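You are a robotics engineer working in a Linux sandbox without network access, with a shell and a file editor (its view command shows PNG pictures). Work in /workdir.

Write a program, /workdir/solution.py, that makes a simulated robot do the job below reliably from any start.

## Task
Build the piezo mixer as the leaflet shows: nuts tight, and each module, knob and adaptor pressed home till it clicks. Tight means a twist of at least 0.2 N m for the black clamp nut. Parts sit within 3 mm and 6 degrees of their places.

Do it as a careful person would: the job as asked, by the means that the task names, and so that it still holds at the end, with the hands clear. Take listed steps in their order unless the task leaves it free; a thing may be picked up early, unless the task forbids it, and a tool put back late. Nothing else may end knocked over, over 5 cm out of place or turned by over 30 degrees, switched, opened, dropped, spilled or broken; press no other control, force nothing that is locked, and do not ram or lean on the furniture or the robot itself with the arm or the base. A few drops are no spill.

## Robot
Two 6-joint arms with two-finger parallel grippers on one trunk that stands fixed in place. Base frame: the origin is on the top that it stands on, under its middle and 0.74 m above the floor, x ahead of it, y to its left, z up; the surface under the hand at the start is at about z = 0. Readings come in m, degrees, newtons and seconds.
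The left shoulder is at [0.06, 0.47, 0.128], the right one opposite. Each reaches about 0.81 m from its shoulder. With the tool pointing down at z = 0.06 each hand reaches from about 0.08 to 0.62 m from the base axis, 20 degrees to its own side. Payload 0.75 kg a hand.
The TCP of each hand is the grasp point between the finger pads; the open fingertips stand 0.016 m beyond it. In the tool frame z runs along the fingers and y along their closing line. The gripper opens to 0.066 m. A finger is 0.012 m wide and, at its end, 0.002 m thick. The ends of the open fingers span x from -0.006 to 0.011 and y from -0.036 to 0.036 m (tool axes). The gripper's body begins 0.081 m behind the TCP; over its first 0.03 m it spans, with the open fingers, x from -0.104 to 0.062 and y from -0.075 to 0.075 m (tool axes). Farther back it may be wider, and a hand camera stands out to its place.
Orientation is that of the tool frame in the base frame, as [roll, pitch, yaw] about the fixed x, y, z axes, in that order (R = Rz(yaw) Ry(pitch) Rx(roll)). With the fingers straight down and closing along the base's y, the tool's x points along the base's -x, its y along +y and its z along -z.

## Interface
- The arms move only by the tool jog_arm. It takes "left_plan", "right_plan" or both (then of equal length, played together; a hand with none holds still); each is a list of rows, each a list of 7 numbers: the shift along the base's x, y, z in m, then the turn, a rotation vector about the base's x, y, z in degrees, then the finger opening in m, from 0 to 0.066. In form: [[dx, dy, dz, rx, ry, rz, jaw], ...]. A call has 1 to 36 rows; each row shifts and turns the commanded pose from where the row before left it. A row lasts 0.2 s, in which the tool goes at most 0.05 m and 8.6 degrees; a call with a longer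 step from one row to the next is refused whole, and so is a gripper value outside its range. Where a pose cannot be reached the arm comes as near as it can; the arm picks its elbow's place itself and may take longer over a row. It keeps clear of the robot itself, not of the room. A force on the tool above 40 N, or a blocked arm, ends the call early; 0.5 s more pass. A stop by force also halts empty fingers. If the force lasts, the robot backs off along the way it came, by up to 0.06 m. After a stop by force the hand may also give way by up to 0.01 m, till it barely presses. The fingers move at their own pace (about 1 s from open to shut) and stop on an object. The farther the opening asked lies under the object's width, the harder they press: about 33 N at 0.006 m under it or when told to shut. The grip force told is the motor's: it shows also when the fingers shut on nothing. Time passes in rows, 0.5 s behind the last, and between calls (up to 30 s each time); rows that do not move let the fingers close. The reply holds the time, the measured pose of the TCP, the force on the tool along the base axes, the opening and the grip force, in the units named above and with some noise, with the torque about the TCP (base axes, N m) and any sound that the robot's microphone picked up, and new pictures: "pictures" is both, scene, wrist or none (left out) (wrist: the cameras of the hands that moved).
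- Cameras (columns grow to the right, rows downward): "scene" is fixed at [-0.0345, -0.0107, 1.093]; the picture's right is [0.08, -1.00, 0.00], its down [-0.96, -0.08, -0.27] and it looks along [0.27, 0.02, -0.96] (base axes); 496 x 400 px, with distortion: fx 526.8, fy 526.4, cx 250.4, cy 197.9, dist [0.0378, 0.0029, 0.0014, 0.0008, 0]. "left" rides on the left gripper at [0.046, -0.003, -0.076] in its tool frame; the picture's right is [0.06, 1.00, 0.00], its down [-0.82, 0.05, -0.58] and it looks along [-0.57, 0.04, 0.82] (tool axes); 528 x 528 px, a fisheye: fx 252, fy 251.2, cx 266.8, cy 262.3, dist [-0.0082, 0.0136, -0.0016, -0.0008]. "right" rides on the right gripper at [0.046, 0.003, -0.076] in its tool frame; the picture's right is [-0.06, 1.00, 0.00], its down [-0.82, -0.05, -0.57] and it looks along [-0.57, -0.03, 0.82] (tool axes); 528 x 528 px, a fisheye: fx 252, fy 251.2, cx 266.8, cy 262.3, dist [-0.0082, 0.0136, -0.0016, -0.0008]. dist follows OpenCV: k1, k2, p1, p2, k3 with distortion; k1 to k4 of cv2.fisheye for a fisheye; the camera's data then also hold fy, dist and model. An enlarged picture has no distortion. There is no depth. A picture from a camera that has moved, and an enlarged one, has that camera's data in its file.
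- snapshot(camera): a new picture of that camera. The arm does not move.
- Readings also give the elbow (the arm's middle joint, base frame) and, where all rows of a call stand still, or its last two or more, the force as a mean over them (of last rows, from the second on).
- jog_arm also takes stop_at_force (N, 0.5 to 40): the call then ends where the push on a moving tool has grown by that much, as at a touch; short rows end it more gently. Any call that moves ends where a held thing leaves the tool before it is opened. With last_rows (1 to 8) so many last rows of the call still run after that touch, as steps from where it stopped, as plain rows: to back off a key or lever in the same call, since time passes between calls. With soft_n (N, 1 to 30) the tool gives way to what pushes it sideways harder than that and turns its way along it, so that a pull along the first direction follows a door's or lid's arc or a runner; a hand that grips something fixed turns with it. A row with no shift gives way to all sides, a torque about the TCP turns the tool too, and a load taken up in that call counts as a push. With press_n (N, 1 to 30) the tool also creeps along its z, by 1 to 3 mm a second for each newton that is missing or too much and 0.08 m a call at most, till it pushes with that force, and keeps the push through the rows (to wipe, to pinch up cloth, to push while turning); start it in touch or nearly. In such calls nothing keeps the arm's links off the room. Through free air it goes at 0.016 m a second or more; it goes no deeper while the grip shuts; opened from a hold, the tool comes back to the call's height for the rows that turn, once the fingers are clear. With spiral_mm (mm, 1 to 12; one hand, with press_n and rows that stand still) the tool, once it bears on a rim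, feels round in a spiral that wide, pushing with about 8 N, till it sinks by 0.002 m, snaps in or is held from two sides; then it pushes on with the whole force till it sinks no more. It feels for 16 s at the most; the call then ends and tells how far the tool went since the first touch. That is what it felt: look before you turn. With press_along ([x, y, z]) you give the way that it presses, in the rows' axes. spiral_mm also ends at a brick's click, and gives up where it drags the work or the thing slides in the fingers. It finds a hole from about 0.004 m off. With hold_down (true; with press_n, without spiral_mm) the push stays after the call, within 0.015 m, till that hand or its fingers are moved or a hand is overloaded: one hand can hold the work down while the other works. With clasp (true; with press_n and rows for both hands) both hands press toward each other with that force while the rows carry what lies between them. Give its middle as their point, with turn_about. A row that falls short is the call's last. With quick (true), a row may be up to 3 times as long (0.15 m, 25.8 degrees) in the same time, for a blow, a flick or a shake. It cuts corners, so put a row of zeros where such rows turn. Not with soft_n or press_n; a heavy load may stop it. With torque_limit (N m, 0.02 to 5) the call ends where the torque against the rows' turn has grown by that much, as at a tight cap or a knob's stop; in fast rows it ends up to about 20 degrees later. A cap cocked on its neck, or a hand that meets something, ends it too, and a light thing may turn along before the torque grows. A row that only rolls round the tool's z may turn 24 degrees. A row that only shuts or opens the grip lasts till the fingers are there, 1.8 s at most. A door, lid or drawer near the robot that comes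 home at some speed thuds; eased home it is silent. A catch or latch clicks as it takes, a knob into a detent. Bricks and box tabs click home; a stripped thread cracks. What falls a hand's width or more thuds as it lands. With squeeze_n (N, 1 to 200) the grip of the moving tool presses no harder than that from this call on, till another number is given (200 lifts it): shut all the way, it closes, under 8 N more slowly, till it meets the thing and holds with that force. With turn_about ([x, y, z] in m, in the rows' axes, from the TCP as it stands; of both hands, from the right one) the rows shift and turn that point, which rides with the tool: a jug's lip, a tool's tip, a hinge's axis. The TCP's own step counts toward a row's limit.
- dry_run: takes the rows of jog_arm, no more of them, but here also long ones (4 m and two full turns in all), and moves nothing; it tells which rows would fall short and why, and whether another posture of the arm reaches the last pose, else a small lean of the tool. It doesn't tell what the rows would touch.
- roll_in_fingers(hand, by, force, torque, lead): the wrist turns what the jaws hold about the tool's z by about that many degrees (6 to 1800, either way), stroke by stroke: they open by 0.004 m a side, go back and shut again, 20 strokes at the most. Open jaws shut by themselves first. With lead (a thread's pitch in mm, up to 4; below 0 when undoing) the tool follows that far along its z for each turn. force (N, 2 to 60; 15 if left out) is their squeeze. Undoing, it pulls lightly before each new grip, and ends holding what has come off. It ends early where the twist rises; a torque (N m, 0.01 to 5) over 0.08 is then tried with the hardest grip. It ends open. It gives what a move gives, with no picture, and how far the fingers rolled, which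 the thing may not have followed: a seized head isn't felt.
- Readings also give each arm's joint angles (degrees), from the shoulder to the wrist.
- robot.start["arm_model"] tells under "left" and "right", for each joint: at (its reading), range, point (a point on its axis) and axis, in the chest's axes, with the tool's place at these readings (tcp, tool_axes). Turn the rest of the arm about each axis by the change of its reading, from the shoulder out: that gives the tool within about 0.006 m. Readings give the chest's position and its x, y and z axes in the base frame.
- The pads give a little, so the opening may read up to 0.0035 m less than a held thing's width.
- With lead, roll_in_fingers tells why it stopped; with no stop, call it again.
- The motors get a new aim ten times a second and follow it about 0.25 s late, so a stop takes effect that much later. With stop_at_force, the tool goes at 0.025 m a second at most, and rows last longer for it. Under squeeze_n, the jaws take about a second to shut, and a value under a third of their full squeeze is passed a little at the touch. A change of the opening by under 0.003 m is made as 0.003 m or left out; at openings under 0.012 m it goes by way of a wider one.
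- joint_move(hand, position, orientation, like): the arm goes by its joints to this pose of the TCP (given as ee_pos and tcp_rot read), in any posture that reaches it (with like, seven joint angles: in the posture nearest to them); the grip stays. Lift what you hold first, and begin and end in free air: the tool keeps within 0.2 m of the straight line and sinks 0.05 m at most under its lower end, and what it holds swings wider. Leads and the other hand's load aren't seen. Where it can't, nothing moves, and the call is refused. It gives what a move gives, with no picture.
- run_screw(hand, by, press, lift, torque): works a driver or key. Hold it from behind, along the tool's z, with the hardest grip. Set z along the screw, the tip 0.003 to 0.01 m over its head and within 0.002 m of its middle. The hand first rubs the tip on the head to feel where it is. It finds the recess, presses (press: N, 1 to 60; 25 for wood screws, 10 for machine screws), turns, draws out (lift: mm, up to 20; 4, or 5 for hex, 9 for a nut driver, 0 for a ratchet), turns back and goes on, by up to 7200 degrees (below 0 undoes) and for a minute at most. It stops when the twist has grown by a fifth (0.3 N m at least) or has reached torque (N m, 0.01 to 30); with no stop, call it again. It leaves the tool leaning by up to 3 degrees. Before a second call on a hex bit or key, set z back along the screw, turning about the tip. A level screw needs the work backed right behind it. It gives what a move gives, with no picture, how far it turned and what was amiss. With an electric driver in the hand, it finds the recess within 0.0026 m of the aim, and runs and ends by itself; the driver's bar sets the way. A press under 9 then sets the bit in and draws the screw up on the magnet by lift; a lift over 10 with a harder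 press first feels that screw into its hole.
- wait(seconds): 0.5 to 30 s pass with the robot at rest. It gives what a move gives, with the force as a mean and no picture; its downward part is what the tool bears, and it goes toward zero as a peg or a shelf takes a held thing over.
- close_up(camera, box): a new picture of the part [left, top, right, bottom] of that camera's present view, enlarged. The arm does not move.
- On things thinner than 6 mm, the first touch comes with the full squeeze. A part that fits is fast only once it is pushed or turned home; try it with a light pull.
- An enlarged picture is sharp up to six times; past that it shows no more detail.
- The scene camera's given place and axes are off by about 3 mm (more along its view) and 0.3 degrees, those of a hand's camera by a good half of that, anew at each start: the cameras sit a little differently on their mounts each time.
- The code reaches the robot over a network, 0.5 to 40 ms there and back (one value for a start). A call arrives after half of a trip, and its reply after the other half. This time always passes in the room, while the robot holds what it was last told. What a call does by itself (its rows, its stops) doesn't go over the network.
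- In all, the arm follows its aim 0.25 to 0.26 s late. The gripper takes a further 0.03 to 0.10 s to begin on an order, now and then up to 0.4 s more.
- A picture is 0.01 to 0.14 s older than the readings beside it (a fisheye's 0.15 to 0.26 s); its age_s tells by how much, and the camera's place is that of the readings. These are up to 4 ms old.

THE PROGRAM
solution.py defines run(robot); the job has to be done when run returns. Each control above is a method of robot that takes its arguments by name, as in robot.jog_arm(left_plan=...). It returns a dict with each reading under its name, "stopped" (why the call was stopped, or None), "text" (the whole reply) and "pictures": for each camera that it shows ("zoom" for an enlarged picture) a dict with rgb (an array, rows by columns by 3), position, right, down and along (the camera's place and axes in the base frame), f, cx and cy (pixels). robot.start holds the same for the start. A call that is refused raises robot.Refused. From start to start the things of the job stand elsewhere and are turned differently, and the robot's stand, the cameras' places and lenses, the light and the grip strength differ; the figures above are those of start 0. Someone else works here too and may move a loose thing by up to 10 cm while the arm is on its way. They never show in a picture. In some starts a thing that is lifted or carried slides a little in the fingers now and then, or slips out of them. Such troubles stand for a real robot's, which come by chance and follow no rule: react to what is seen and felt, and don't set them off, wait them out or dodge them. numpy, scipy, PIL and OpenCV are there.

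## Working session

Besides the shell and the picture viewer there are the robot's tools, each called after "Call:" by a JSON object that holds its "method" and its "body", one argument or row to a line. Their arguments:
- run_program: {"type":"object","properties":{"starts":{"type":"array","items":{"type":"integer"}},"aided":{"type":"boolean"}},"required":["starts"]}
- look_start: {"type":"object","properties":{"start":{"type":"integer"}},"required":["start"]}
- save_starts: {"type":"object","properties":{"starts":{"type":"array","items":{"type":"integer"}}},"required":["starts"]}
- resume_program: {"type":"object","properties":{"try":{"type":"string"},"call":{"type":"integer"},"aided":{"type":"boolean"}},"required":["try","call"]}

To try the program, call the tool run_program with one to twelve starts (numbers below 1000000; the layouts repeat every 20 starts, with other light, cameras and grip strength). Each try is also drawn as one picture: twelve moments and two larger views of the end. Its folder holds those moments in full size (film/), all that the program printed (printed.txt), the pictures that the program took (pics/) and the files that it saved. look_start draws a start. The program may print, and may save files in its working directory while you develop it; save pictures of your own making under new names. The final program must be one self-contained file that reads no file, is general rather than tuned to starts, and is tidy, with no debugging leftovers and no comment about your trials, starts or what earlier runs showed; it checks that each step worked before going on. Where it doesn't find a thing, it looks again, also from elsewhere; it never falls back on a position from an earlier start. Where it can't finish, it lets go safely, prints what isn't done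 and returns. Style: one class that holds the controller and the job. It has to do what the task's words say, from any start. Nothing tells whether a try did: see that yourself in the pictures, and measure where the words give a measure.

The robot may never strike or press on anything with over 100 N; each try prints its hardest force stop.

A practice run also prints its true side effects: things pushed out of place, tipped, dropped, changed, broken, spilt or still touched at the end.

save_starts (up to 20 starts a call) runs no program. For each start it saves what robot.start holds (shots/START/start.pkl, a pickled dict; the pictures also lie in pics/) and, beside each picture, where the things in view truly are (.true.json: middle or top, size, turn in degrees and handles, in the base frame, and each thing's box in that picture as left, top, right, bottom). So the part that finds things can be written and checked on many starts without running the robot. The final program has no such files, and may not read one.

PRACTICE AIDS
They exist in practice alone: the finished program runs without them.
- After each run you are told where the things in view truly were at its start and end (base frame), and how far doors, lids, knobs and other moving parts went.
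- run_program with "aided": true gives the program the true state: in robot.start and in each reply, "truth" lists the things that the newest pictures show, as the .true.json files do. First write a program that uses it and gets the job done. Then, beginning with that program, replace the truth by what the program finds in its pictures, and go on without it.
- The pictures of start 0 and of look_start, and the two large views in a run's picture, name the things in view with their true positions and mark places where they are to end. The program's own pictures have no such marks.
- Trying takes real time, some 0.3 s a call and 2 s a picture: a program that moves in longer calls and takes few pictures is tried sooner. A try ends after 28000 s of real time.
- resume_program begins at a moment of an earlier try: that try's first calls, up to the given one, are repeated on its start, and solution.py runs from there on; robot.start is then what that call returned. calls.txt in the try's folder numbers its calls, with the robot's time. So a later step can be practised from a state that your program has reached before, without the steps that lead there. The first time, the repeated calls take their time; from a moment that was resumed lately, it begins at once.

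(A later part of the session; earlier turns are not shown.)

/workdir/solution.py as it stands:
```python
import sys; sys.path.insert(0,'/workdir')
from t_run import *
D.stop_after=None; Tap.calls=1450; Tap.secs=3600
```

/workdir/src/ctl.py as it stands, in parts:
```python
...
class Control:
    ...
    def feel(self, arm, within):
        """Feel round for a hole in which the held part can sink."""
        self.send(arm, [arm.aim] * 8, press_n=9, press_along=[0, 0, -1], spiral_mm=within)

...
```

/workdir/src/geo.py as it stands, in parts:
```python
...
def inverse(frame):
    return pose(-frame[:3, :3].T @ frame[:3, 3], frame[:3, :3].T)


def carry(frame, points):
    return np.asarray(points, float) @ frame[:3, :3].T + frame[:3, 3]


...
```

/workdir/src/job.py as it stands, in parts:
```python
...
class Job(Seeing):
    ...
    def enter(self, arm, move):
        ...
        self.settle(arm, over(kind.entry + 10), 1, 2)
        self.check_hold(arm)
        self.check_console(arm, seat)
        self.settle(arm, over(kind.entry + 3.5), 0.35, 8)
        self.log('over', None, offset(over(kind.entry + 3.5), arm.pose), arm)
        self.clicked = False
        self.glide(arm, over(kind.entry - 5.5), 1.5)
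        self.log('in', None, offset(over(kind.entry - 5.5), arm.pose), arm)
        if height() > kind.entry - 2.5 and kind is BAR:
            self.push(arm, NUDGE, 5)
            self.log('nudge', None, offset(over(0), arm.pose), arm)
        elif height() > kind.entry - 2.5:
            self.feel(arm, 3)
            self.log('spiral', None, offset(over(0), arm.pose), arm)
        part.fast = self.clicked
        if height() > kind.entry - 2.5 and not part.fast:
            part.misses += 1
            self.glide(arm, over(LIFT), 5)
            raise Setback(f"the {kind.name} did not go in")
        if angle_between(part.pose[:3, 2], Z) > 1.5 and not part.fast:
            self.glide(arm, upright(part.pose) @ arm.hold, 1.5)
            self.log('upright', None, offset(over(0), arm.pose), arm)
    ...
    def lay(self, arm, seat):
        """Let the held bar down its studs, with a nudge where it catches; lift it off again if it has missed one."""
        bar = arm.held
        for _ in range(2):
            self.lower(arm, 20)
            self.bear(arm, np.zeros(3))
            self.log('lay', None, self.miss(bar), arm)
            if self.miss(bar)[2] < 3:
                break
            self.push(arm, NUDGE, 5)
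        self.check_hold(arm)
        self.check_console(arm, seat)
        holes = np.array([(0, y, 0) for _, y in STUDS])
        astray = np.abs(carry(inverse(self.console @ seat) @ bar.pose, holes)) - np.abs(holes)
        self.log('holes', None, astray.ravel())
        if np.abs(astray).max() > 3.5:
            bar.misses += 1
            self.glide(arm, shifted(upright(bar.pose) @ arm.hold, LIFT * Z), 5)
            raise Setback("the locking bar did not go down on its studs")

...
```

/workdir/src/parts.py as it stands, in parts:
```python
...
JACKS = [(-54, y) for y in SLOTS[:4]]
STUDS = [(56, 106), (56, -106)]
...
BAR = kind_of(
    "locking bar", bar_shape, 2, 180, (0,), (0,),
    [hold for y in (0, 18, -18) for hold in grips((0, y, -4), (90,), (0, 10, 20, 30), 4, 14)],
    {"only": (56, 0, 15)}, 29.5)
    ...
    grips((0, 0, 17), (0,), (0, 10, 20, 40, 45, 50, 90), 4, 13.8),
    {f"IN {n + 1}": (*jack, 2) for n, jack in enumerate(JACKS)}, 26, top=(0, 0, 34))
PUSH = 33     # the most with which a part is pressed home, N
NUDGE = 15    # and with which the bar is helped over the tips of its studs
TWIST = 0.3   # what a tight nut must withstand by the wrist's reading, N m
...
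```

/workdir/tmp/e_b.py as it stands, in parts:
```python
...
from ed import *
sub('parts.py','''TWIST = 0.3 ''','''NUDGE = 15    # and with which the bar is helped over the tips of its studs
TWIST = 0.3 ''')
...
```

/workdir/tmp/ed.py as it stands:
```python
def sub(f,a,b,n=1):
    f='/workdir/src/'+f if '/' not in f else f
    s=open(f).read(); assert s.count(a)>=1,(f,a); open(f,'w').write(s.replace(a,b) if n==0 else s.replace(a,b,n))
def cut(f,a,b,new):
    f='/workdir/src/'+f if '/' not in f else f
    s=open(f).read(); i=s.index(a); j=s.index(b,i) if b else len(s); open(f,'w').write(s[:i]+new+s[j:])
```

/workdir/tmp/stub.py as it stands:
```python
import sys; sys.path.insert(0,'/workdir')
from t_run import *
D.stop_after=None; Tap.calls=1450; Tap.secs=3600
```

View /workdir/tmp/m.png

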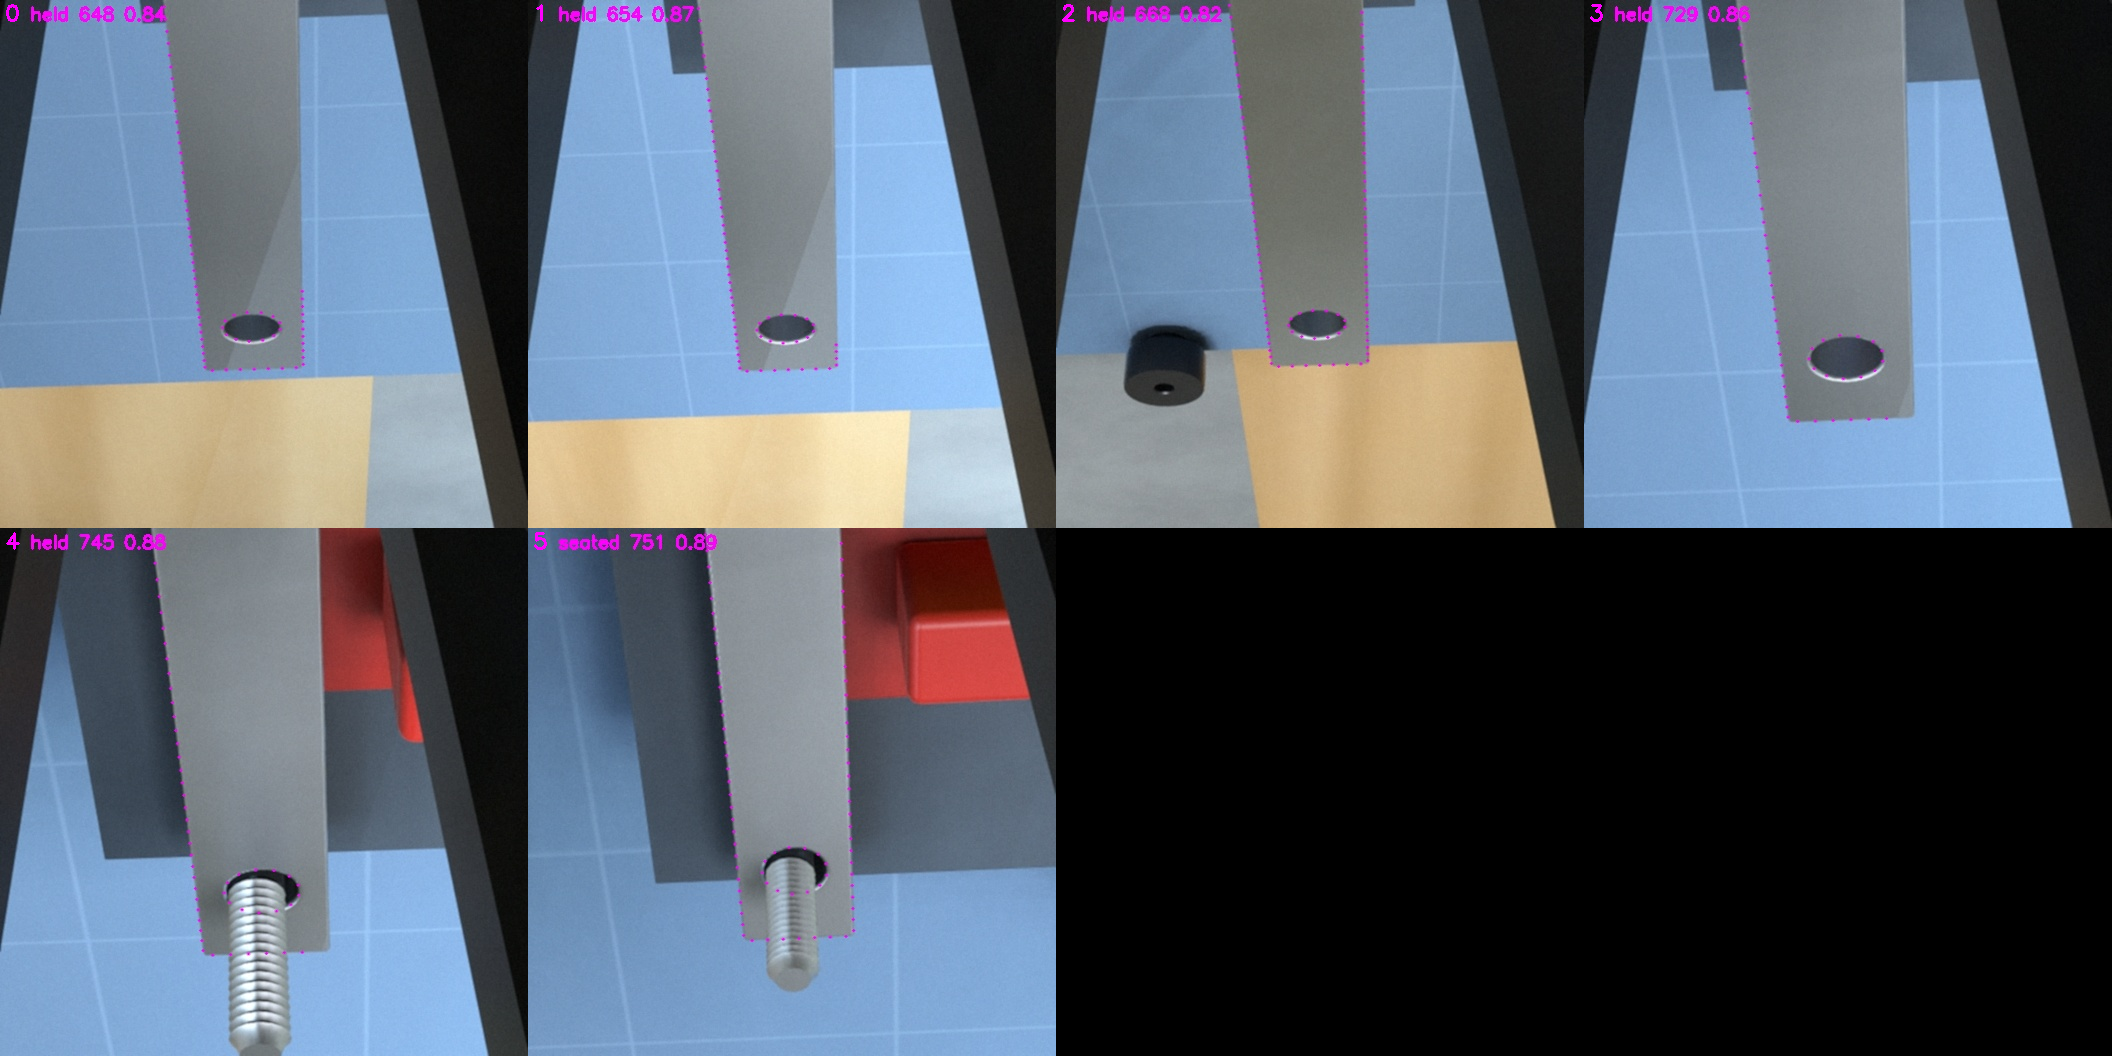

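```bash
cd /workdir && cat > tmp/e9.py <<'E'
import sys; sys.path.insert(0,'/workdir/tmp')
from ed import *
cut('job.py','        if height() > kind.entry - 2.5 and kind is BAR:','            self.log(\'spiral\'','''        if height() > kind.entry - 2.5 or kind is BAR and arm.force[2] > 6.5:
            self.feel(arm, 2 if kind is BAR else 3)
''')
cut('job.py','        holes = np.array([(0, y, 0)','            bar.misses += 1','''        holes = carry(inverse(self.console @ seat) @ bar.pose, [(0, y, 0) for _, y in STUDS])
        self.log('holes', None, holes.ravel())
        if np.abs(holes[:, 0]).max() > 3.5 or holes[:, 2].mean() > 5:
''')
sub('parts.py','helped over the tips of its studs','helped down its studs')
E
python tmp/e9.py; grep -n "not quite home\|did not close" -B14 runs/046_start360/log.txt | grep -v "^[0-9]*-==" | cut -c1-190 | sed -n 1,32p;  grep -n "not quite home" -B16 -A16 runs/046_start364/log.txt | grep -v "^[0-9]*-==" | cut -c1-190
```

```text
453-[835] over [ 0.63 -0.95 -0.97 -0.04  0.06 -0.  ] F [ 0.9 -2.5  1.3] gap 17.8
454-[836] in [-0.63 -0.47 -3.1  -0.23 -0.25  0.03] F [ 2.1 -3.6 11.5] gap 17.8
455-[837] jog_arm {'press_n': 9, 'press_along': [0, 0, -1], 'spiral_mm': 3} the left tool went since the first touch: [0.0004, 0.0, -0.007] | stopped in row 8 (left hand): it sank and bears 
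456-[837] spiral [-0.59 -0.22 -0.6  -0.34 -0.15 -0.12] F [ 1.3 -2.7  6.3] gap 17.8
457-[839] jog_arm {} heard: snap
458-[841] eased [  0.72  -1.6  -12.  ] F [-3.4  7.4  2.8] gap 17.8
459-[841] home [  0.52  -0.5   -0.3    0.39  -0.14 -89.87] F [-3.4  7.4  2.8] gap 17.8 True
460-[844] console 0.65 [ 0.26 -0.15  0.11  0.07  0.11  0.04]
461-[845] seated blue knob 0.77/71 [315.7 -25.9  50.2] tilt 0 yaw 0 d [-0.24 -0.13  0.6  -0.31  0.59 89.91] [ 0.13 -0.1   0.19  0.26  0.13 -0.  ] [0.   0.   0.   0.81]
463-[845] move green knob right w19 tilt 1->0 cost 13 green
464-[850] near green knob 0.84/94 [ 252.7 -297.3    8.7] tilt 0 yaw -9 d [ 3.63  1.49  0.24 -0.52 -0.06 -0.  ]
465-[854] at [ 0.15 -0.41 -0.5   0.16  0.06 -0.32] F [0.4 0.3 2.7] gap 29.3
466-[856] shut [ 0.76 -0.03 -0.3  -0.14  0.16 -0.02] F [-1.9  0.2 -0.1] gap 0.0
467:Trying again: the fingers did not close well on the knob.
--
572-[1034] move adaptor left w13.8 tilt 0->2 cost 12 IN 2
573-[1036] held adaptor 0.80/45 [265.   47.6  93.6] tilt 2 yaw -165 d [ 0.11  0.13  0.07  0.07  0.14 -0.  ] 0.80/45 0.79/44
574-[1037] console 0.64 [ 0.09  0.08 -0.32 -0.01 -0.38  0.1 ]
575-[1039] held adaptor 0.78/42 [264.2  45.3  82.7] tilt 3 yaw -165 d [-0.15 -0.01  0.21  0.02  0.07  0.  ] 0.78/42 0.77/42
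576-[1040] console 0.61 [-0.13 -0.01 -0.34 -0.14 -0.64 -0.07]
577-[1048] over [ 0.24  0.52  0.38 -0.06  0.01  0.12] F [ 0.1 -1.2  2.2] gap 12.5
578-[1049] in [-0.07 -0.04 -0.73 -0.07 -0.19  0.15] F [ 0.8 -2.1  2.8] gap 12.5
579-[1050] upright [ -1.48   2.09 -20.94   2.74   1.36   0.34] F [-1.6  5.3 -0.7] gap 12.5
580-[1051] deep [-1.07  1.72 -1.98  2.72  1.46  0.29] F [ 0.5 -0.7  3. ] gap 12.5
581-[1055] jog_arm {} heard: snap
582-[1057] eased [  1.6  -2.2 -20. ] F [-1.1  2.1  5. ] gap 12.5
583-[1057] home [  -0.06   -0.28   -1.31   -4.31    0.82 -165.35] F [-1.1  2.1  5. ] gap 12.5 True
584-[1060] console 0.63 [ 0.09  0.49  0.69 -0.06  0.07 -0.06]
585-[1061] seated adaptor 0.79/54 [266.1  46.   48.4] tilt 1 yaw 0 d [ -0.31  -0.48   4.64   0.7   -1.28 165.34] [ 0.27 -0.25  2.63 -0.57  2.35  0.02] [0. 0. 0. 0.]
586:Trying again: the adaptor is not quite home.
464-[861] held blue knob 0.92/94 [222.7 258.   58.7] tilt 1 yaw -169 d [-0.14 -0.13  0.01 -0.29  0.08 -0.  ] 0.92/94 0.92/94
466-[861] move blue knob left w19 tilt 9->11 cost 20 blue
467-[864] held blue knob 0.86/74 [317.1 -80.1  99.2] tilt 0 yaw 45 d [-0.26 -0.23  0.16 -0.08  0.1  -0.  ] 0.86/74 0.86/74
468-[865] console 0.70 [ 0.46 -0.3   0.06 -0.02  0.39 -0.16]
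469-[868] held blue knob 0.90/87 [318.2 -79.9  65.9] tilt 1 yaw 45 d [ 0.04  0.14 -0.09 -0.01 -0.1  -0.  ] 0.90/87 0.90/85
470-[869] console 0.72 [ 0.21  0.39 -0.29  0.06  0.18  0.07]
471-[877] over [-2.31 -0.67  1.43 -0.01 -0.24 -0.1 ] F [-1.7  4.9 -0.2] gap 18.0
472-[878] in [ 1.13  0.18 -4.41  0.08  0.26  0.04] F [ 0.7 -4.4 10.6] gap 18.0
473-[879] jog_arm {'press_n': 9, 'press_along': [0, 0, -1], 'spiral_mm': 3} the left tool went since the first touch: [0.0027, -0.0036, -0.0058] | stopped in row 8 (left hand): it sank and b
474-[879] spiral [ 5.3   0.48 -1.92 -0.03  2.54 -0.42] F [ 1.9 -7.5  7.3] gap 18.0
475-[880] upright [ 5.69  0.1  -2.1   0.24 -0.07 -0.32] F [-5.2 11.7  3.6] gap 18.0
476-[884] eased [ -3.84   9.4  -16.  ] F [ 1.2 -3.6 14.4] gap 17.4
477-[884] home [ 3.09 -3.1  -4.44  0.84  0.01 45.47] F [ 1.2 -3.6 14.4] gap 17.4 False
478-[887] console 0.72 [-0.01 -0.52  0.46 -0.09  0.02 -0.14]
479-[888] seated blue knob 0.35/6 [319.6 -80.8  49.2] tilt 0 yaw -0 d [ -0.67   3.13   3.81  -0.76  -0.08 -45.61] [ 0.42 -0.91 -1.05  0.19 -0.05 -0.  ] [0.  0.  0.  0.8]
480:Trying again: the knob is not quite home.
482-[889] move blue knob right w19 tilt 1->0 cost 15 blue
483-[896] near blue knob 0.40/10 [321.5 -82.   56.3] tilt 2 yaw 24 d [-0.57  0.89 10.92  0.61  0.13  0.01]
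484-Trying again: the knob is not where it had been.
486-[902] socket white knob 0.31/5 [321.3 -80.5  56.4] tilt 0 yaw -0 d [ 1.02  0.34  6.65 -0.15  0.43 -0.  ]
487-[905] socket white knob 0.26/2 [320.7 -81.1  48.5] tilt 1 yaw -0 d [ 0.4  -0.24 -1.29 -0.55  0.14 -0.  ]
488-[909] hunt  0.00/0  d 
489-[911] look [437.  28.   9.] knob 0.37/6 [454.4  41.6  15.6] tilt 82 yaw -0
490-[913] look [ 438. -115.    9.] knob 0.48/12 [ 428.3 -101.8   19. ] tilt 89 yaw -90
491-[915] look [ 467. -114.    9.] knob 0.45/10 [ 457.3 -127.1   16.8] tilt 106 yaw -180
492-[917] look [322. -82.  59.] knob 0.70/53 [320.2 -79.4  57.1] tilt 20 yaw 2
493-[920] look [322. -82.  59.] knob 0.79/68 [319.8 -80.2  56.2] tilt 20 yaw 2
494-[920] both knob [0.8  0.72] [68, 56] [320.37 -79.63  56.76] 0.94
495-[920] both knob [0.8  0.72] [68, 56] [320.36 -79.62  56.77] 0.94
496-[920] found blue knob 0.72/56 [320.4 -79.6  56.8] tilt 19 yaw 2 d 
```

```bash
cd /workdir && cat > tmp/e9.py <<'E'
import sys; sys.path.insert(0,'/workdir/tmp')
from ed import *
sub('parts.py','(*jack, 2) for n, jack in enumerate(JACKS)}, 26,','(*jack, 3) for n, jack in enumerate(JACKS)}, 25,')
E
python tmp/e9.py; cat t_slip.py; for d in runs/042_*; do echo == $d; awk '/DROP|slipped/{f=1} f' $d/log.txt | grep -E "DROP|middle|near|^Trying|^Giving|shut|seated" | cut -c1-130 | head -7; grep -h "locking bar middle" $d/*.txt | head -0; done; sed -n 200,427p src/geo.py
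```

```text
from t_run import *
import job
ST=int(os.getcwd().split('start')[-1]) if 'start' in os.getcwd() else 0
class S(D):
    kind=None; drops=1
    def step(s,kind):
        if kind is not s.kind: return
        if kind is ADAPTOR and not hasattr(s,'rng'):
            for k in ('IN 3','IN 4'): s.unfilled['adaptor'].pop(k)
            for p in [p for p in s.parts if p.kind is ADAPTOR][:0]: s.lose(p)
        if not hasattr(s,'rng'): s.rng=np.random.default_rng(ST); s.todo=s.drops
        super().step(kind)
    def check_hold(s,arm):
        if s.todo:
            s.todo-=1; part=arm.held
            if part.kind is ADAPTOR:   # the others are taken as used up
                s.unfilled['adaptor']=dict(ADAPTOR.seats)
            d=s.rng.normal(0,18,3)*(1,1,0); tw=s.rng.normal(0,1,3)*((3,14,6) if part.kind is BAR else (10,10,0))
            s.glide(arm,pose(arm.pose[:3,3]+d,pose(turn=tw)[:3,:3]@arm.pose[:3,:3]),6)
            arm.held=None; s.attempt=None; s.set_jaw(arm,OPEN); s.lose(part); print('DROP',d,tw)
            raise Setback('test drop')
        return super().check_hold(arm)
_run=run
def run(robot):
    S.kind=BAR
    _run(robot,S)
== runs/042_start221
DROP [12.7  -4.52 -0.  ] [-1.3  13.88  0.17]
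Trying again: test drop.
[149] middle  0.41/45 [376.8  29.2  11.4] tilt 1 yaw 2 d 
[151] middle  0.69/195 [360.4  33.   20.9] tilt 0 yaw 2 d 
[153] middle  0.77/273 [360.8  18.5  19.4] tilt 0 yaw 2 d 
[158] near locking bar 0.87/225 [361.1  16.2  19.8] tilt 0 yaw 2 d [ 0.23 -2.33  0.33 -0.37  0.16 -0.38]
Trying again: the fingers met something on their way to the locking bar.
== runs/042_start223
DROP [ -1.41 -13.32  -0.  ] [-1.3  10.93  3.19]
Trying again: test drop.
[198] middle  0.43/58 [484.3 -63.3  20.9] tilt 0 yaw 3 d 
[200] middle  0.63/189 [530.9 -21.7  26.5] tilt 0 yaw 1 d 
[202] middle  0.66/218 [532.5 -17.5  25.1] tilt 0 yaw 1 d 
[207] near locking bar 0.59/58 [536.7 -21.4  32.1] tilt 1 yaw 0 d [ 4.17 -3.97  6.99  0.08 -0.09 -0.22]
Trying again: the fingers met something on their way to the locking bar.
== runs/042_start224
DROP [-5.66 -1.18 -0.  ] [-4.2   7.43 -0.75]
Trying again: test drop.
[185] middle  0.43/58 [480.5 -23.   28.2] tilt 0 yaw 0 d 
[187] middle  0.51/99 [420.6 -55.1  21.1] tilt 0 yaw -1 d 
[189] middle  0.54/82 [415.7 -51.3  29.5] tilt 1 yaw -1 d 
Giving up: CAP
== runs/042_start229
DROP [ 1.47 11.42  0.  ] [ 1.02  6.57 10.86]
Trying again: test drop.
[182] middle  0.40/47 [478.9 -16.9  27.1] tilt 0 yaw -2 d 
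[184] middle  0.58/113 [420.3 -44.5  20.2] tilt 0 yaw 5 d 
[186] middle  0.53/84 [419.3 -43.   21.7] tilt 0 yaw 4 d 
Giving up: CAP
== runs/042_start230
DROP [ 1.79 -3.98 -0.  ] [ 3.53 -5.57 -4.75]
Trying again: test drop.
[171] middle  0.62/179 [430.2  12.5  21.5] tilt 0 yaw -0 d 
[173] middle  0.63/189 [428.9   3.8  23. ] tilt 0 yaw -0 d 
[175] middle  0.83/445 [433.1   1.7  12.8] tilt 1 yaw -0 d 
[183] near locking bar 0.57/61 [433.3  -3.6   6.4] tilt 1 yaw -0 d [ 0.26 -5.25 -6.47  0.24 -0.33  0.02]
Trying again: the fingers met something on their way to the locking bar.
== runs/042_start232
DROP [19.84  9.13 -0.  ] [ -0.71 -27.74   1.71]
Trying again: test drop.
[210] middle  0.48/83 [482.5 -51.1  25.6] tilt 1 yaw 0 d 
[212] middle  0.66/224 [483.9 -29.9  24.6] tilt 1 yaw -0 d 
[214] middle  0.53/116 [482.8 -43.5  27.5] tilt 2 yaw 1 d 
Giving up: CAP
== runs/042_start234
DROP [ 9.05 11.3   0.  ] [ 1.75 -0.25  0.77]
Trying again: test drop.
[157] middle  0.73/288 [442.6  19.9  26.8] tilt 0 yaw 5 d 
[165] near locking bar 0.82/211 [442.3  18.9  25.4] tilt 1 yaw 5 d [-0.45 -0.94 -1.46 -0.72  0.44 -0.06]
[172] shut [ 0.82 -0.72  0.56  0.16  0.39 -0.04] F [-3.8  3.4 -0.2] gap 13.3
[204] seated locking bar 0.85/210 [378.3  13.4  60.1] tilt 1 yaw -0 d [ 0.4   0.52  0.3  -0.73  0.2   0.13] [-0.22  0.31 -0.28 -0.
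== runs/042_start237
DROP [-20.32   8.77   0.  ] [-1.01 19.3  -5.18]
Trying again: test drop.
[170] middle  0.51/95 [424.8 -49.7  22. ] tilt 1 yaw -1 d 
[172] middle  0.53/112 [496.3  -3.4  11.1] tilt 0 yaw -1 d 
[174] middle  0.46/73 [498.6 -15.5  20.5] tilt 1 yaw -1 d 
Giving up: CAP
    for x, y, radius, z0, z1 in solid.rods:
        away = eye[:2] - (x, y)
        square = (d[:, :2] ** 2).sum(axis=1)
        middle = -(d[:, :2] @ away) / square
        half = np.sqrt(np.maximum(middle ** 2 - (away @ away - (radius - shrink) ** 2) / square, 0))
        a, b = (z0 + shrink - eye[2]) / d[:, 2], (z1 - shrink - eye[2]) / d[:, 2]
        near, far = np.maximum(middle - half, np.minimum(a, b)), np.minimum(middle + half, np.maximum(a, b))
        hits.append(np.where((near < far) & (near > 0), near, np.inf))
    return np.array(hits)


def covered(others, points, shrink=0.0):
    """Which points of the camera's frame lie behind one of the (shape, pose in that frame) pairs."""
    result = np.zeros(len(points), bool)
    for solid, frame in others:
        middle = carry(frame, solid.middle)
        nearest = np.clip(points @ middle / (points * points).sum(axis=1), 0, 1)[:, None] * points
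        near = np.linalg.norm(nearest - middle, axis=1) < solid.radius + 2 * abs(shrink)
        if near.any():
            result[near] |= cast(solid, inverse(frame)[:3, 3], points[near] @ frame[:3, :3], shrink).min(axis=0) < 1
    return result


def visible_edges(view, solid, frame, others=()):
    """The edge samples that the camera sees of a shape whose pose in the camera's frame is given."""
    eye = inverse(frame)[:3, 3]
    edges = [solid.edges]
    for x, y, radius, z0, z1 in solid.rods:
        away = eye[:2] - (x, y)
        if np.linalg.norm(away) > 1.2 * radius:
            spread = np.arccos(radius / np.linalg.norm(away))
            for angle in np.arctan2(away[1], away[0]) + np.array([-spread, spread]):
                foot = (x + radius * np.cos(angle), y + radius * np.sin(angle))
                edges.append(line_points((*foot, z0), (*foot, z1), solid.step))
    edges = np.vstack(edges)
    edges = edges[in_picture(view, project(view, carry(frame, edges[:, :3])))]
    edges = edges[cast(solid, eye, edges[:, :3] - eye, 0.03).min(axis=0) > 1]
    return edges[~covered(others, carry(frame, edges[:, :3]), -1.0)]


def free_mask(view, things, margin):
    """Which pixels of a picture show none of the (shape, pose) pairs, each grown by a margin."""
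    width, height = view.size // 3
    pixels = np.dstack(np.meshgrid(np.arange(width), np.arange(height))).reshape(-1, 2) * 3 + 1
    points = 1000 * rays(view, pixels)
    back = inverse(view.pose)
    free = in_picture(view, pixels) & (points[:, 2] > 580)
    free[free] = ~covered([(s, back @ f) for s, f in things], points[free], -margin)
    return cv2.resize(free.reshape(height, width).astype(np.float32), tuple(view.size.tolist()))


def edge_pixels(view, frame, edges):
    """Pixels and image normals of edge samples."""
    pixels = project(view, carry(frame, edges[:, :3]))
    along = unit(project(view, carry(frame, edges[:, :3] + 0.1 * edges[:, 3:])) - pixels)
    return pixels, along[:, ::-1] * (1, -1)


# ---------------------------------------------------------------- fitting shapes to pictures

def solitude(frame, edges, cell):
    """Weights under which edge samples that fall on one another in the picture count only once."""
    cells = np.floor(unit(carry(frame, edges[:, :3]))[:, :2] * np.linalg.norm(carry(frame, edges[0, :3])) / cell) @ (1, 1e4)
    _, which, count = np.unique(cells, return_inverse=True, return_counts=True)
    return 1 / count[which]


def find_edges(view, pixels, normals, reach):
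    """How far along each normal the picture's edge lies, and how clear it is (0 to 1)."""
    steps = np.arange(-np.ceil(reach) - 2, np.ceil(reach) + 3)
    line = pixels[:, None] + steps[:, None] * normals[:, None]
    along = 1.5 * normals[:, None, ::-1] * (1, -1)
    profile = (sample(view.soft, line) + sample(view.soft, line + along) + sample(view.soft, line - along)) / 3
    slope = np.linalg.norm(profile[:, 2:] - profile[:, :-2], axis=2) / 2
    before, here, after = slope[:, :-2], slope[:, 1:-1], slope[:, 2:]
    steps = steps[2:-2]
    clear = np.where((here >= before) & (here > after), here ** 2 / (here ** 2 + 16), 0)
    pick = np.arange(len(pixels)), np.argmax(
        clear * (here + 1) ** 0.2 * np.exp(-0.8 * (steps / reach) ** 2), axis=1)
    bend = np.minimum(before[pick] - 2 * here[pick] + after[pick], -1e-6)
    return steps[pick[1]] + np.clip((before[pick] - after[pick]) / (2 * bend), -0.5, 0.5), clear[pick]


def fit_edges(sights, solid, start, spread, reaches=(10, 7, 5, 3.5, 2.5, 2), anchor=None, axes=np.eye(4)):
    """Move a shape until its edges lie on those in the pictures.

    sights are (view, things in the way), all in the frame of start, the shape's pose to begin with.
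    spread tells how far the result may be from the anchor, by shift and turn along the axes of a pose.
    The result holds the pose, the share of the visible edges that were found, and a score.
    """
    frame, anchor = start, start if anchor is None else anchor
    axes = np.kron(np.eye(2), axes[:3, :3].T @ start[:3, :3])
    stiffness = axes.T @ np.diag(1 / np.asarray(spread, float) ** 2) @ axes
    for reach in reaches:
        rows = []
        for view, others in sights:
            back = inverse(view.pose)
            local = back @ frame
            edges = visible_edges(view, solid, local, [(s, back @ f) for s, f in others])
            if len(edges) < 6:
                continue
            pixels, normals = edge_pixels(view, local, edges)
            pull = np.column_stack([((project(view, carry(local, edges[:, :3] + 0.01 * axis)) - pixels)
                                     * normals).sum(axis=1) / 0.01 for axis in (X, Y, Z)])
            noise = np.maximum(0.2 * np.linalg.norm(pull, axis=1), 0.5)
            rows.append(np.column_stack([pull, np.radians(np.cross(edges[:, :3], pull)), noise,
                                         *find_edges(view, pixels, normals, reach),
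                                         solitude(local, edges, max(solid.step, 1.5)), normals]))
        if not rows:
            return SimpleNamespace(pose=start, share=0.0, score=0.0)
        table = np.vstack(rows)
        slope, (noise, gap, clear, alone), normals = table[:, :6], table[:, 6:10].T, table[:, 10:]
        drawn = offset(frame, anchor)
        step = np.zeros(6)
        for scale in np.maximum(reach * np.array([0.8, 0.4, 0.25, 0.2]), 0.8):
            weight = alone * clear / (1 + ((gap - slope @ step) / scale) ** 2) ** 2
            weight *= min(1, 40 * len(rows) / (weight.sum() + 1e-6)) / np.maximum(noise, scale / 2) ** 2
            step = np.linalg.solve(slope.T @ (weight[:, None] * slope) + stiffness,
                                   slope.T @ (weight * gap) + stiffness @ drawn)
        frame = frame @ pose(step[:3], step[3:])
    found = np.minimum(2 * clear, 1) * np.exp(-0.5 * ((gap - slope @ step) / np.maximum(0.8 * noise, 1)) ** 2)
    facing = alone * (normals @ unit(np.array([(1, 0), (1, 1), (0, 1), (-1, 1)], float)).T).T ** 4
    weakest = ((facing @ found + 1) / (facing.sum(axis=1) + 2)).min()
    share = (alone @ found / alone.sum() + weakest) / 2
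    return SimpleNamespace(pose=frame, share=share, score=max(solid.step, 1.5) * alone.sum() * share ** 3)


def gradients(image):
    """The products xx, xy and yy of an image's slopes, summed over its colours."""
    gx, gy = (cv2.Sobel(image, cv2.CV_32F, *order, scale=1 / 8) for order in ((1, 0), (0, 1)))
    return (gx * gx).sum(axis=2), (gx * gy).sum(axis=2), (gy * gy).sum(axis=2)


def corner_map(view, mask, size):
    """How strongly edges of more than one direction meet around each pixel, counting those in the mask."""
    xx, xy, yy = gradients(view.soft)
    weight = mask / (xx + yy + 60)
    xx, xy, yy = (cv2.GaussianBlur(product * weight, (0, 0), size) for product in (xx, xy, yy))
    return (xx + yy) / 2 - np.hypot((xx - yy) / 2, xy)


def ridge_maps(view, shrink):
    """How clearly an edge runs through each pixel of the shrunken picture, for eight directions."""
    if shrink not in view.ridges:
        small = cv2.resize(view.soft, None, fx=1 / shrink, fy=1 / shrink, interpolation=cv2.INTER_AREA)
        xx, xy, yy = gradients(small)
        maps = []
        for angle in np.arange(8) * np.pi / 4:
            lead = np.maximum((xx - yy) * np.float32(np.cos(angle)) + xy * np.float32(2 * np.sin(angle)), 0)
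            maps.append(cv2.GaussianBlur(lead / (xx + yy + 25), (0, 0), 0.8))
        view.ridges[shrink] = np.array(maps)
    return view.ridges[shrink]


def slide_edges(view, solid, frame, others, reach, shrink, keep=3):
    """The best few (score, pose) found by sliding a shape's outline over the picture by up to reach pixels."""
    edges = visible_edges(view, solid, frame, others)
    if len(edges) < 6:
        return []
    edges = edges[::1 + len(edges) // 400]
    pixels, normals = edge_pixels(view, frame, edges)
    span = int(np.ceil(reach / shrink))
    maps = np.pad(ridge_maps(view, shrink), ((0, 0), (span, span + 1), (span, span + 1)))
    cells = np.round((pixels + 0.5) / shrink - 0.5).astype(int)
    bins = np.round(np.arctan2(normals[:, 1], normals[:, 0]) / (np.pi / 8)).astype(int) % 8
    score = np.zeros((2 * span + 1, 2 * span + 1), np.float32)
    weights = solitude(frame, edges, max(solid.step, 3))
    weights = weights / np.sqrt(np.bincount(bins // 2, weights)[bins // 2] + 3)
    for (u, v), direction, weight in zip(cells, bins, (weights / weights.sum()).astype(np.float32)):
        score += weight * maps[direction, v:v + 2 * span + 1, u:u + 2 * span + 1]
    rows, columns = np.nonzero(score == cv2.dilate(score, np.ones((5, 5))))
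    middle = pixels.mean(axis=0)
    found = []
    for i in np.argsort(-score[rows, columns])[:keep]:
        before, after = rays(view, [middle, middle + shrink * (np.array([columns[i], rows[i]]) - span)])
        pivot = carry(frame, edges[:, :3]).mean(axis=0)
        moved = pose(turn=unit(np.cross(before, after)) * angle_between(before, after))
        found.append((score[rows[i], columns[i]], shifted(frame, carry(moved, pivot) - pivot)))
    return found


def painted_pixels(view, solid, frame, pieces, others):
    """The colours of the pixels at which the camera sees certain pieces of a shape."""
    back = inverse(view.pose)
    local = back @ frame
    outline = project(view, carry(local, solid.edges[:, :3]))
    pixels = np.dstack(np.meshgrid(*np.linspace(outline.min(axis=0), outline.max(axis=0), 60).T)).reshape(-1, 2)
    directions = rays(view, pixels)
    hits = cast(solid, inverse(local)[:3, 3], directions @ local[:3, :3], 0.6)
    depth = hits.min(axis=0)
    seen = in_picture(view, pixels) & np.isfinite(depth) & np.isin(hits.argmin(axis=0), pieces)
    seen[seen] = ~covered([(s, back @ f) for s, f in others], directions[seen] * depth[seen, None], -1.5)
    return sample(view.soft, pixels)[seen]


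def level(view, frame, like):
    """A pose moved along the camera's line of sight to the height of another."""
    ray = frame[:3, 3] - view.pose[:3, 3]
    return shifted(frame, ray * (like[2, 3] - frame[2, 3]) / min(ray[2], -0.3 * np.linalg.norm(ray)))


NO_FIT = SimpleNamespace(pose=None, share=0.0, score=0.0)


def best_of(*fits):
    return max(fits, key=lambda fit: fit.score, default=NO_FIT)


# ---------------------------------------------------------------- planning

def cheapest_way(cost, toll):
    """The cheapest chain of moves from rest 0 to rest 1, if each costs a toll and cost[rest, hold] at both ends.

    Gives the total and the (rest, hold) pairs at the ends of the moves, or None.
    """
    left = np.where(np.arange(len(cost)) == 1, 0, np.inf)
    for _ in range(5):
        onward = (cost[1:] + left[1:, None]).min(axis=0)
        left = np.minimum(left, (cost + onward).min(axis=1) + toll)
    if np.isinf(left[0]):
        return None
    rest, ends = 0, []
    while rest != 1:
        hold = (cost[rest] + onward).argmin()
        ends.append((rest, hold))
        rest = 1 + (cost[1:, hold] + left[1:]).argmin()
        ends.append((rest, hold))
    return left[0], ends
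```

```bash
cd /workdir && for f in $(grep -l "slipped out" runs/03[89]_*/log.txt runs/04[456]_*/log.txt); do echo "== $f"; grep -v "^==" $f | grep -B3 "slipped out" | grep -v "^--" | cut -c1-110; done | head -120
```

```text
== runs/038_start207/log.txt
[550] jog_arm {} stops so far: 2 | stopped in row 10 (right hand): the arm was blocked; the commanded pose is 
Trying again: the right hand stopped: stopped in row 10 (right hand): the arm was blocked; the commanded pose 
[551] jog_arm {} stops so far: 2 | stopped in row 5 (right hand): the held thing left the tool; the commanded 
Trying again: the clamp nut slipped out of the right hand.
== runs/038_start208/log.txt
[898] held clamp nut 0.56/21 [378.5  53.3 101.1] tilt 2 yaw 128 d [ 1.24  2.31  0.18  0.79 -0.76 -0.  ] 0.45/1
[898] move clamp nut left w25.6 tilt 1->1 cost 14 left
[899] jog_arm {} stopped in row 7 (left hand): the held thing left the tool; the commanded pose is now the mea
Trying again: the clamp nut slipped out of the left hand.
== runs/038_start218/log.txt
[222] held white module 0.58/68 [369.4 132.   83.6] tilt 1 yaw 5 d [-0.47  0.27  0.19  0.78  0.    0.  ] 0.58/
[222] move white module left w23.6 tilt 0->1 cost 24 [101.6  71.8  26.7] tilt 0 yaw 0
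[223] jog_arm {} stopped in row 19 (left hand): the held thing left the tool; the commanded pose is now the me
Trying again: the module slipped out of the left hand.
[439] at [-0.46 -0.94 -0.36 -0.19 -0.08 -0.21] F [-0.5  1.3  1.4] gap 26.1
[441] shut [-0.36 -0.64  0.02 -0.29 -0.08 -0.21] F [0.4 2.  2.3] gap 11.0
[442] jog_arm {} stopped in row 12 (right hand): the held thing left the tool; the commanded pose is now the m
Trying again: the module slipped out of the right hand.
[567] held locking bar 0.84/110 [450.7 -37.   74.4] tilt 1 yaw 0 d [-1.33 -0.28  0.43 -0.15 -0.   -0.1 ] 0.84/
[567] move locking bar right w14 tilt 1->0 cost 15 only
[568] jog_arm {} stopped in row 8 (right hand): the held thing left the tool; the commanded pose is now the me
Trying again: the locking bar slipped out of the right hand.
== runs/039_start232/log.txt
[310] at [-0.34  0.04 -1.83  0.14 -0.28 -0.21] F [0.6 1.9 2.6] gap 37.3
[313] shut [-1.13 -0.22  0.28  0.15 -0.38 -0.22] F [0.9 5.9 5.4] gap 23.4
[314] jog_arm {} stopped in row 10 (right hand): the held thing left the tool; the commanded pose is now the m
Trying again: the module slipped out of the right hand.
[375] at [-0.15  0.17 -0.22  0.05 -0.38  0.1 ] F [1.4 1.1 1.4] gap 37.3
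[377] shut [-0.12  0.27 -0.07 -0.05 -0.39  0.09] F [-1.8 -0.8  1.6] gap 23.4
[378] jog_arm {} stopped in row 12 (right hand): the held thing left the tool; the commanded pose is now the m
Trying again: the module slipped out of the right hand.
== runs/039_start236/log.txt
[155] at [ 1.02  0.77 -0.63  0.31  0.01  0.02] F [-4.2  1.   1.9] gap 38.0
[157] shut [ 0.41  1.3  -0.39  0.06  0.    0.1 ] F [ 0.9  0.2 -0.6] gap 23.2
[158] jog_arm {} stopped in row 13 (left hand): the held thing left the tool; the commanded pose is now the me
Trying again: the module slipped out of the left hand.
== runs/044_start313/log.txt
[1126] over [-0.23  0.07  0.51  0.03  0.09  0.01] F [0.8 0.2 1.4] gap 12.5
[1127] in [-0.19 -0.    0.81  0.3  -0.05  0.13] F [0.8 1.6 1.8] gap 12.5
[1128] deep [-0.21  0.44 -0.7   0.18  0.03  0.25] F [-0.6 -0.2  2.1] gap 12.5
Trying again: the adaptor slipped out of the right hand.
== runs/044_start314/log.txt
[1100] held clamp nut 0.60/25 [371.9 -87.4  90.6] tilt 7 yaw 125 d [-0.38 -0.08 -1.11  4.3   2.51  0.04] 0.47/
[1100] move clamp nut right w25.6 tilt 3->5 cost 25 [ 98.4 -96.2   0.8] tilt 0 yaw 165
[1101] jog_arm {} stopped in row 20 (right hand): the held thing left the tool; the commanded pose is now the 
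Trying again: the clamp nut slipped out of the right hand.
== runs/044_start318/log.txt
[271] at [-0.29  0.36 -1.14 -0.08  0.02 -0.3 ] F [ 7.6  1.  -1.4] gap 37.2
[273] shut [-0.5   0.45 -0.26 -0.01 -0.   -0.14] F [2.4 0.5 0.7] gap 23.1
[274] jog_arm {} stopped in row 8 (right hand): the held thing left the tool; the commanded pose is now the me
Trying again: the module slipped out of the right hand.
== runs/045_start338/log.txt
[853] at [-0.32  0.3   0.29 -0.39  0.11 -0.12] F [-3.3  0.1  1.4] gap 37.1
[855] shut [-0.4   0.62  0.23 -0.46  0.09  0.11] F [-1.3 -0.3 -0.1] gap 23.1
[856] jog_arm {} stopped in row 13 (left hand): the held thing left the tool; the commanded pose is now the me
Trying again: the module slipped out of the left hand.
== runs/045_start343/log.txt
[351] at [ 0.46 -0.35  0.3   0.22 -0.05 -0.17] F [ 0.5 -1.2  2.8] gap 38.1
[353] shut [ 1.05  0.91  0.14 -0.13  0.05 -0.3 ] F [-1.8  2.5 -0.1] gap 23.2
[354] jog_arm {} stopped in row 12 (left hand): the held thing left the tool; the commanded pose is now the me
Trying again: the module slipped out of the left hand.
== runs/046_start360/log.txt
[180] at [ 0.45 -0.68 -0.73  0.01 -0.06  0.39] F [1.3 0.3 2. ] gap 37.9
[182] shut [ 0.47 -1.18 -0.53  0.2  -0.06 -0.  ] F [1.4 0.  3.1] gap 23.0
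[183] jog_arm {} stopped in row 13 (right hand): the held thing left the tool; the commanded pose is now the m
Trying again: the module slipped out of the right hand.
== runs/046_start366/log.txt
[410] held green module 0.82/234 [438.  390.   62.9] tilt 78 yaw 31 d [-0.34 -1.89 -1.04 -0.35  0.04 -0.25] 0.
[410] move green module left w23.6 tilt 45->33 cost 28 [441.1 209.9  35.5] tilt 0 yaw -90
[412] jog_arm {} stopped in row 17 (left hand): the held thing left the tool; the commanded pose is now the me
Trying again: the module slipped out of the left hand.
== runs/046_start371/log.txt
[424] at [-0.35 -0.63 -0.8   0.31 -0.04  0.04] F [0.4 0.7 2.3] gap 28.1
[426] shut [-0.75 -0.25 -0.39 -0.09 -0.11 -0.25] F [1.9 2.2 2.3] gap 13.2
[427] jog_arm {} stopped in row 6 (right hand): the held thing left the tool; the commanded pose is now the me
Trying again: the locking bar slipped out of the right hand.
```

```bash
cd /workdir && python -c "import solution" && sed -i 's/Tap.calls=1450; Tap.secs=3600/Tap.calls=1800; Tap.secs=4400/' tmp/stub.py && cp tmp/stub.py solution.py
```

```text
(no output)
```

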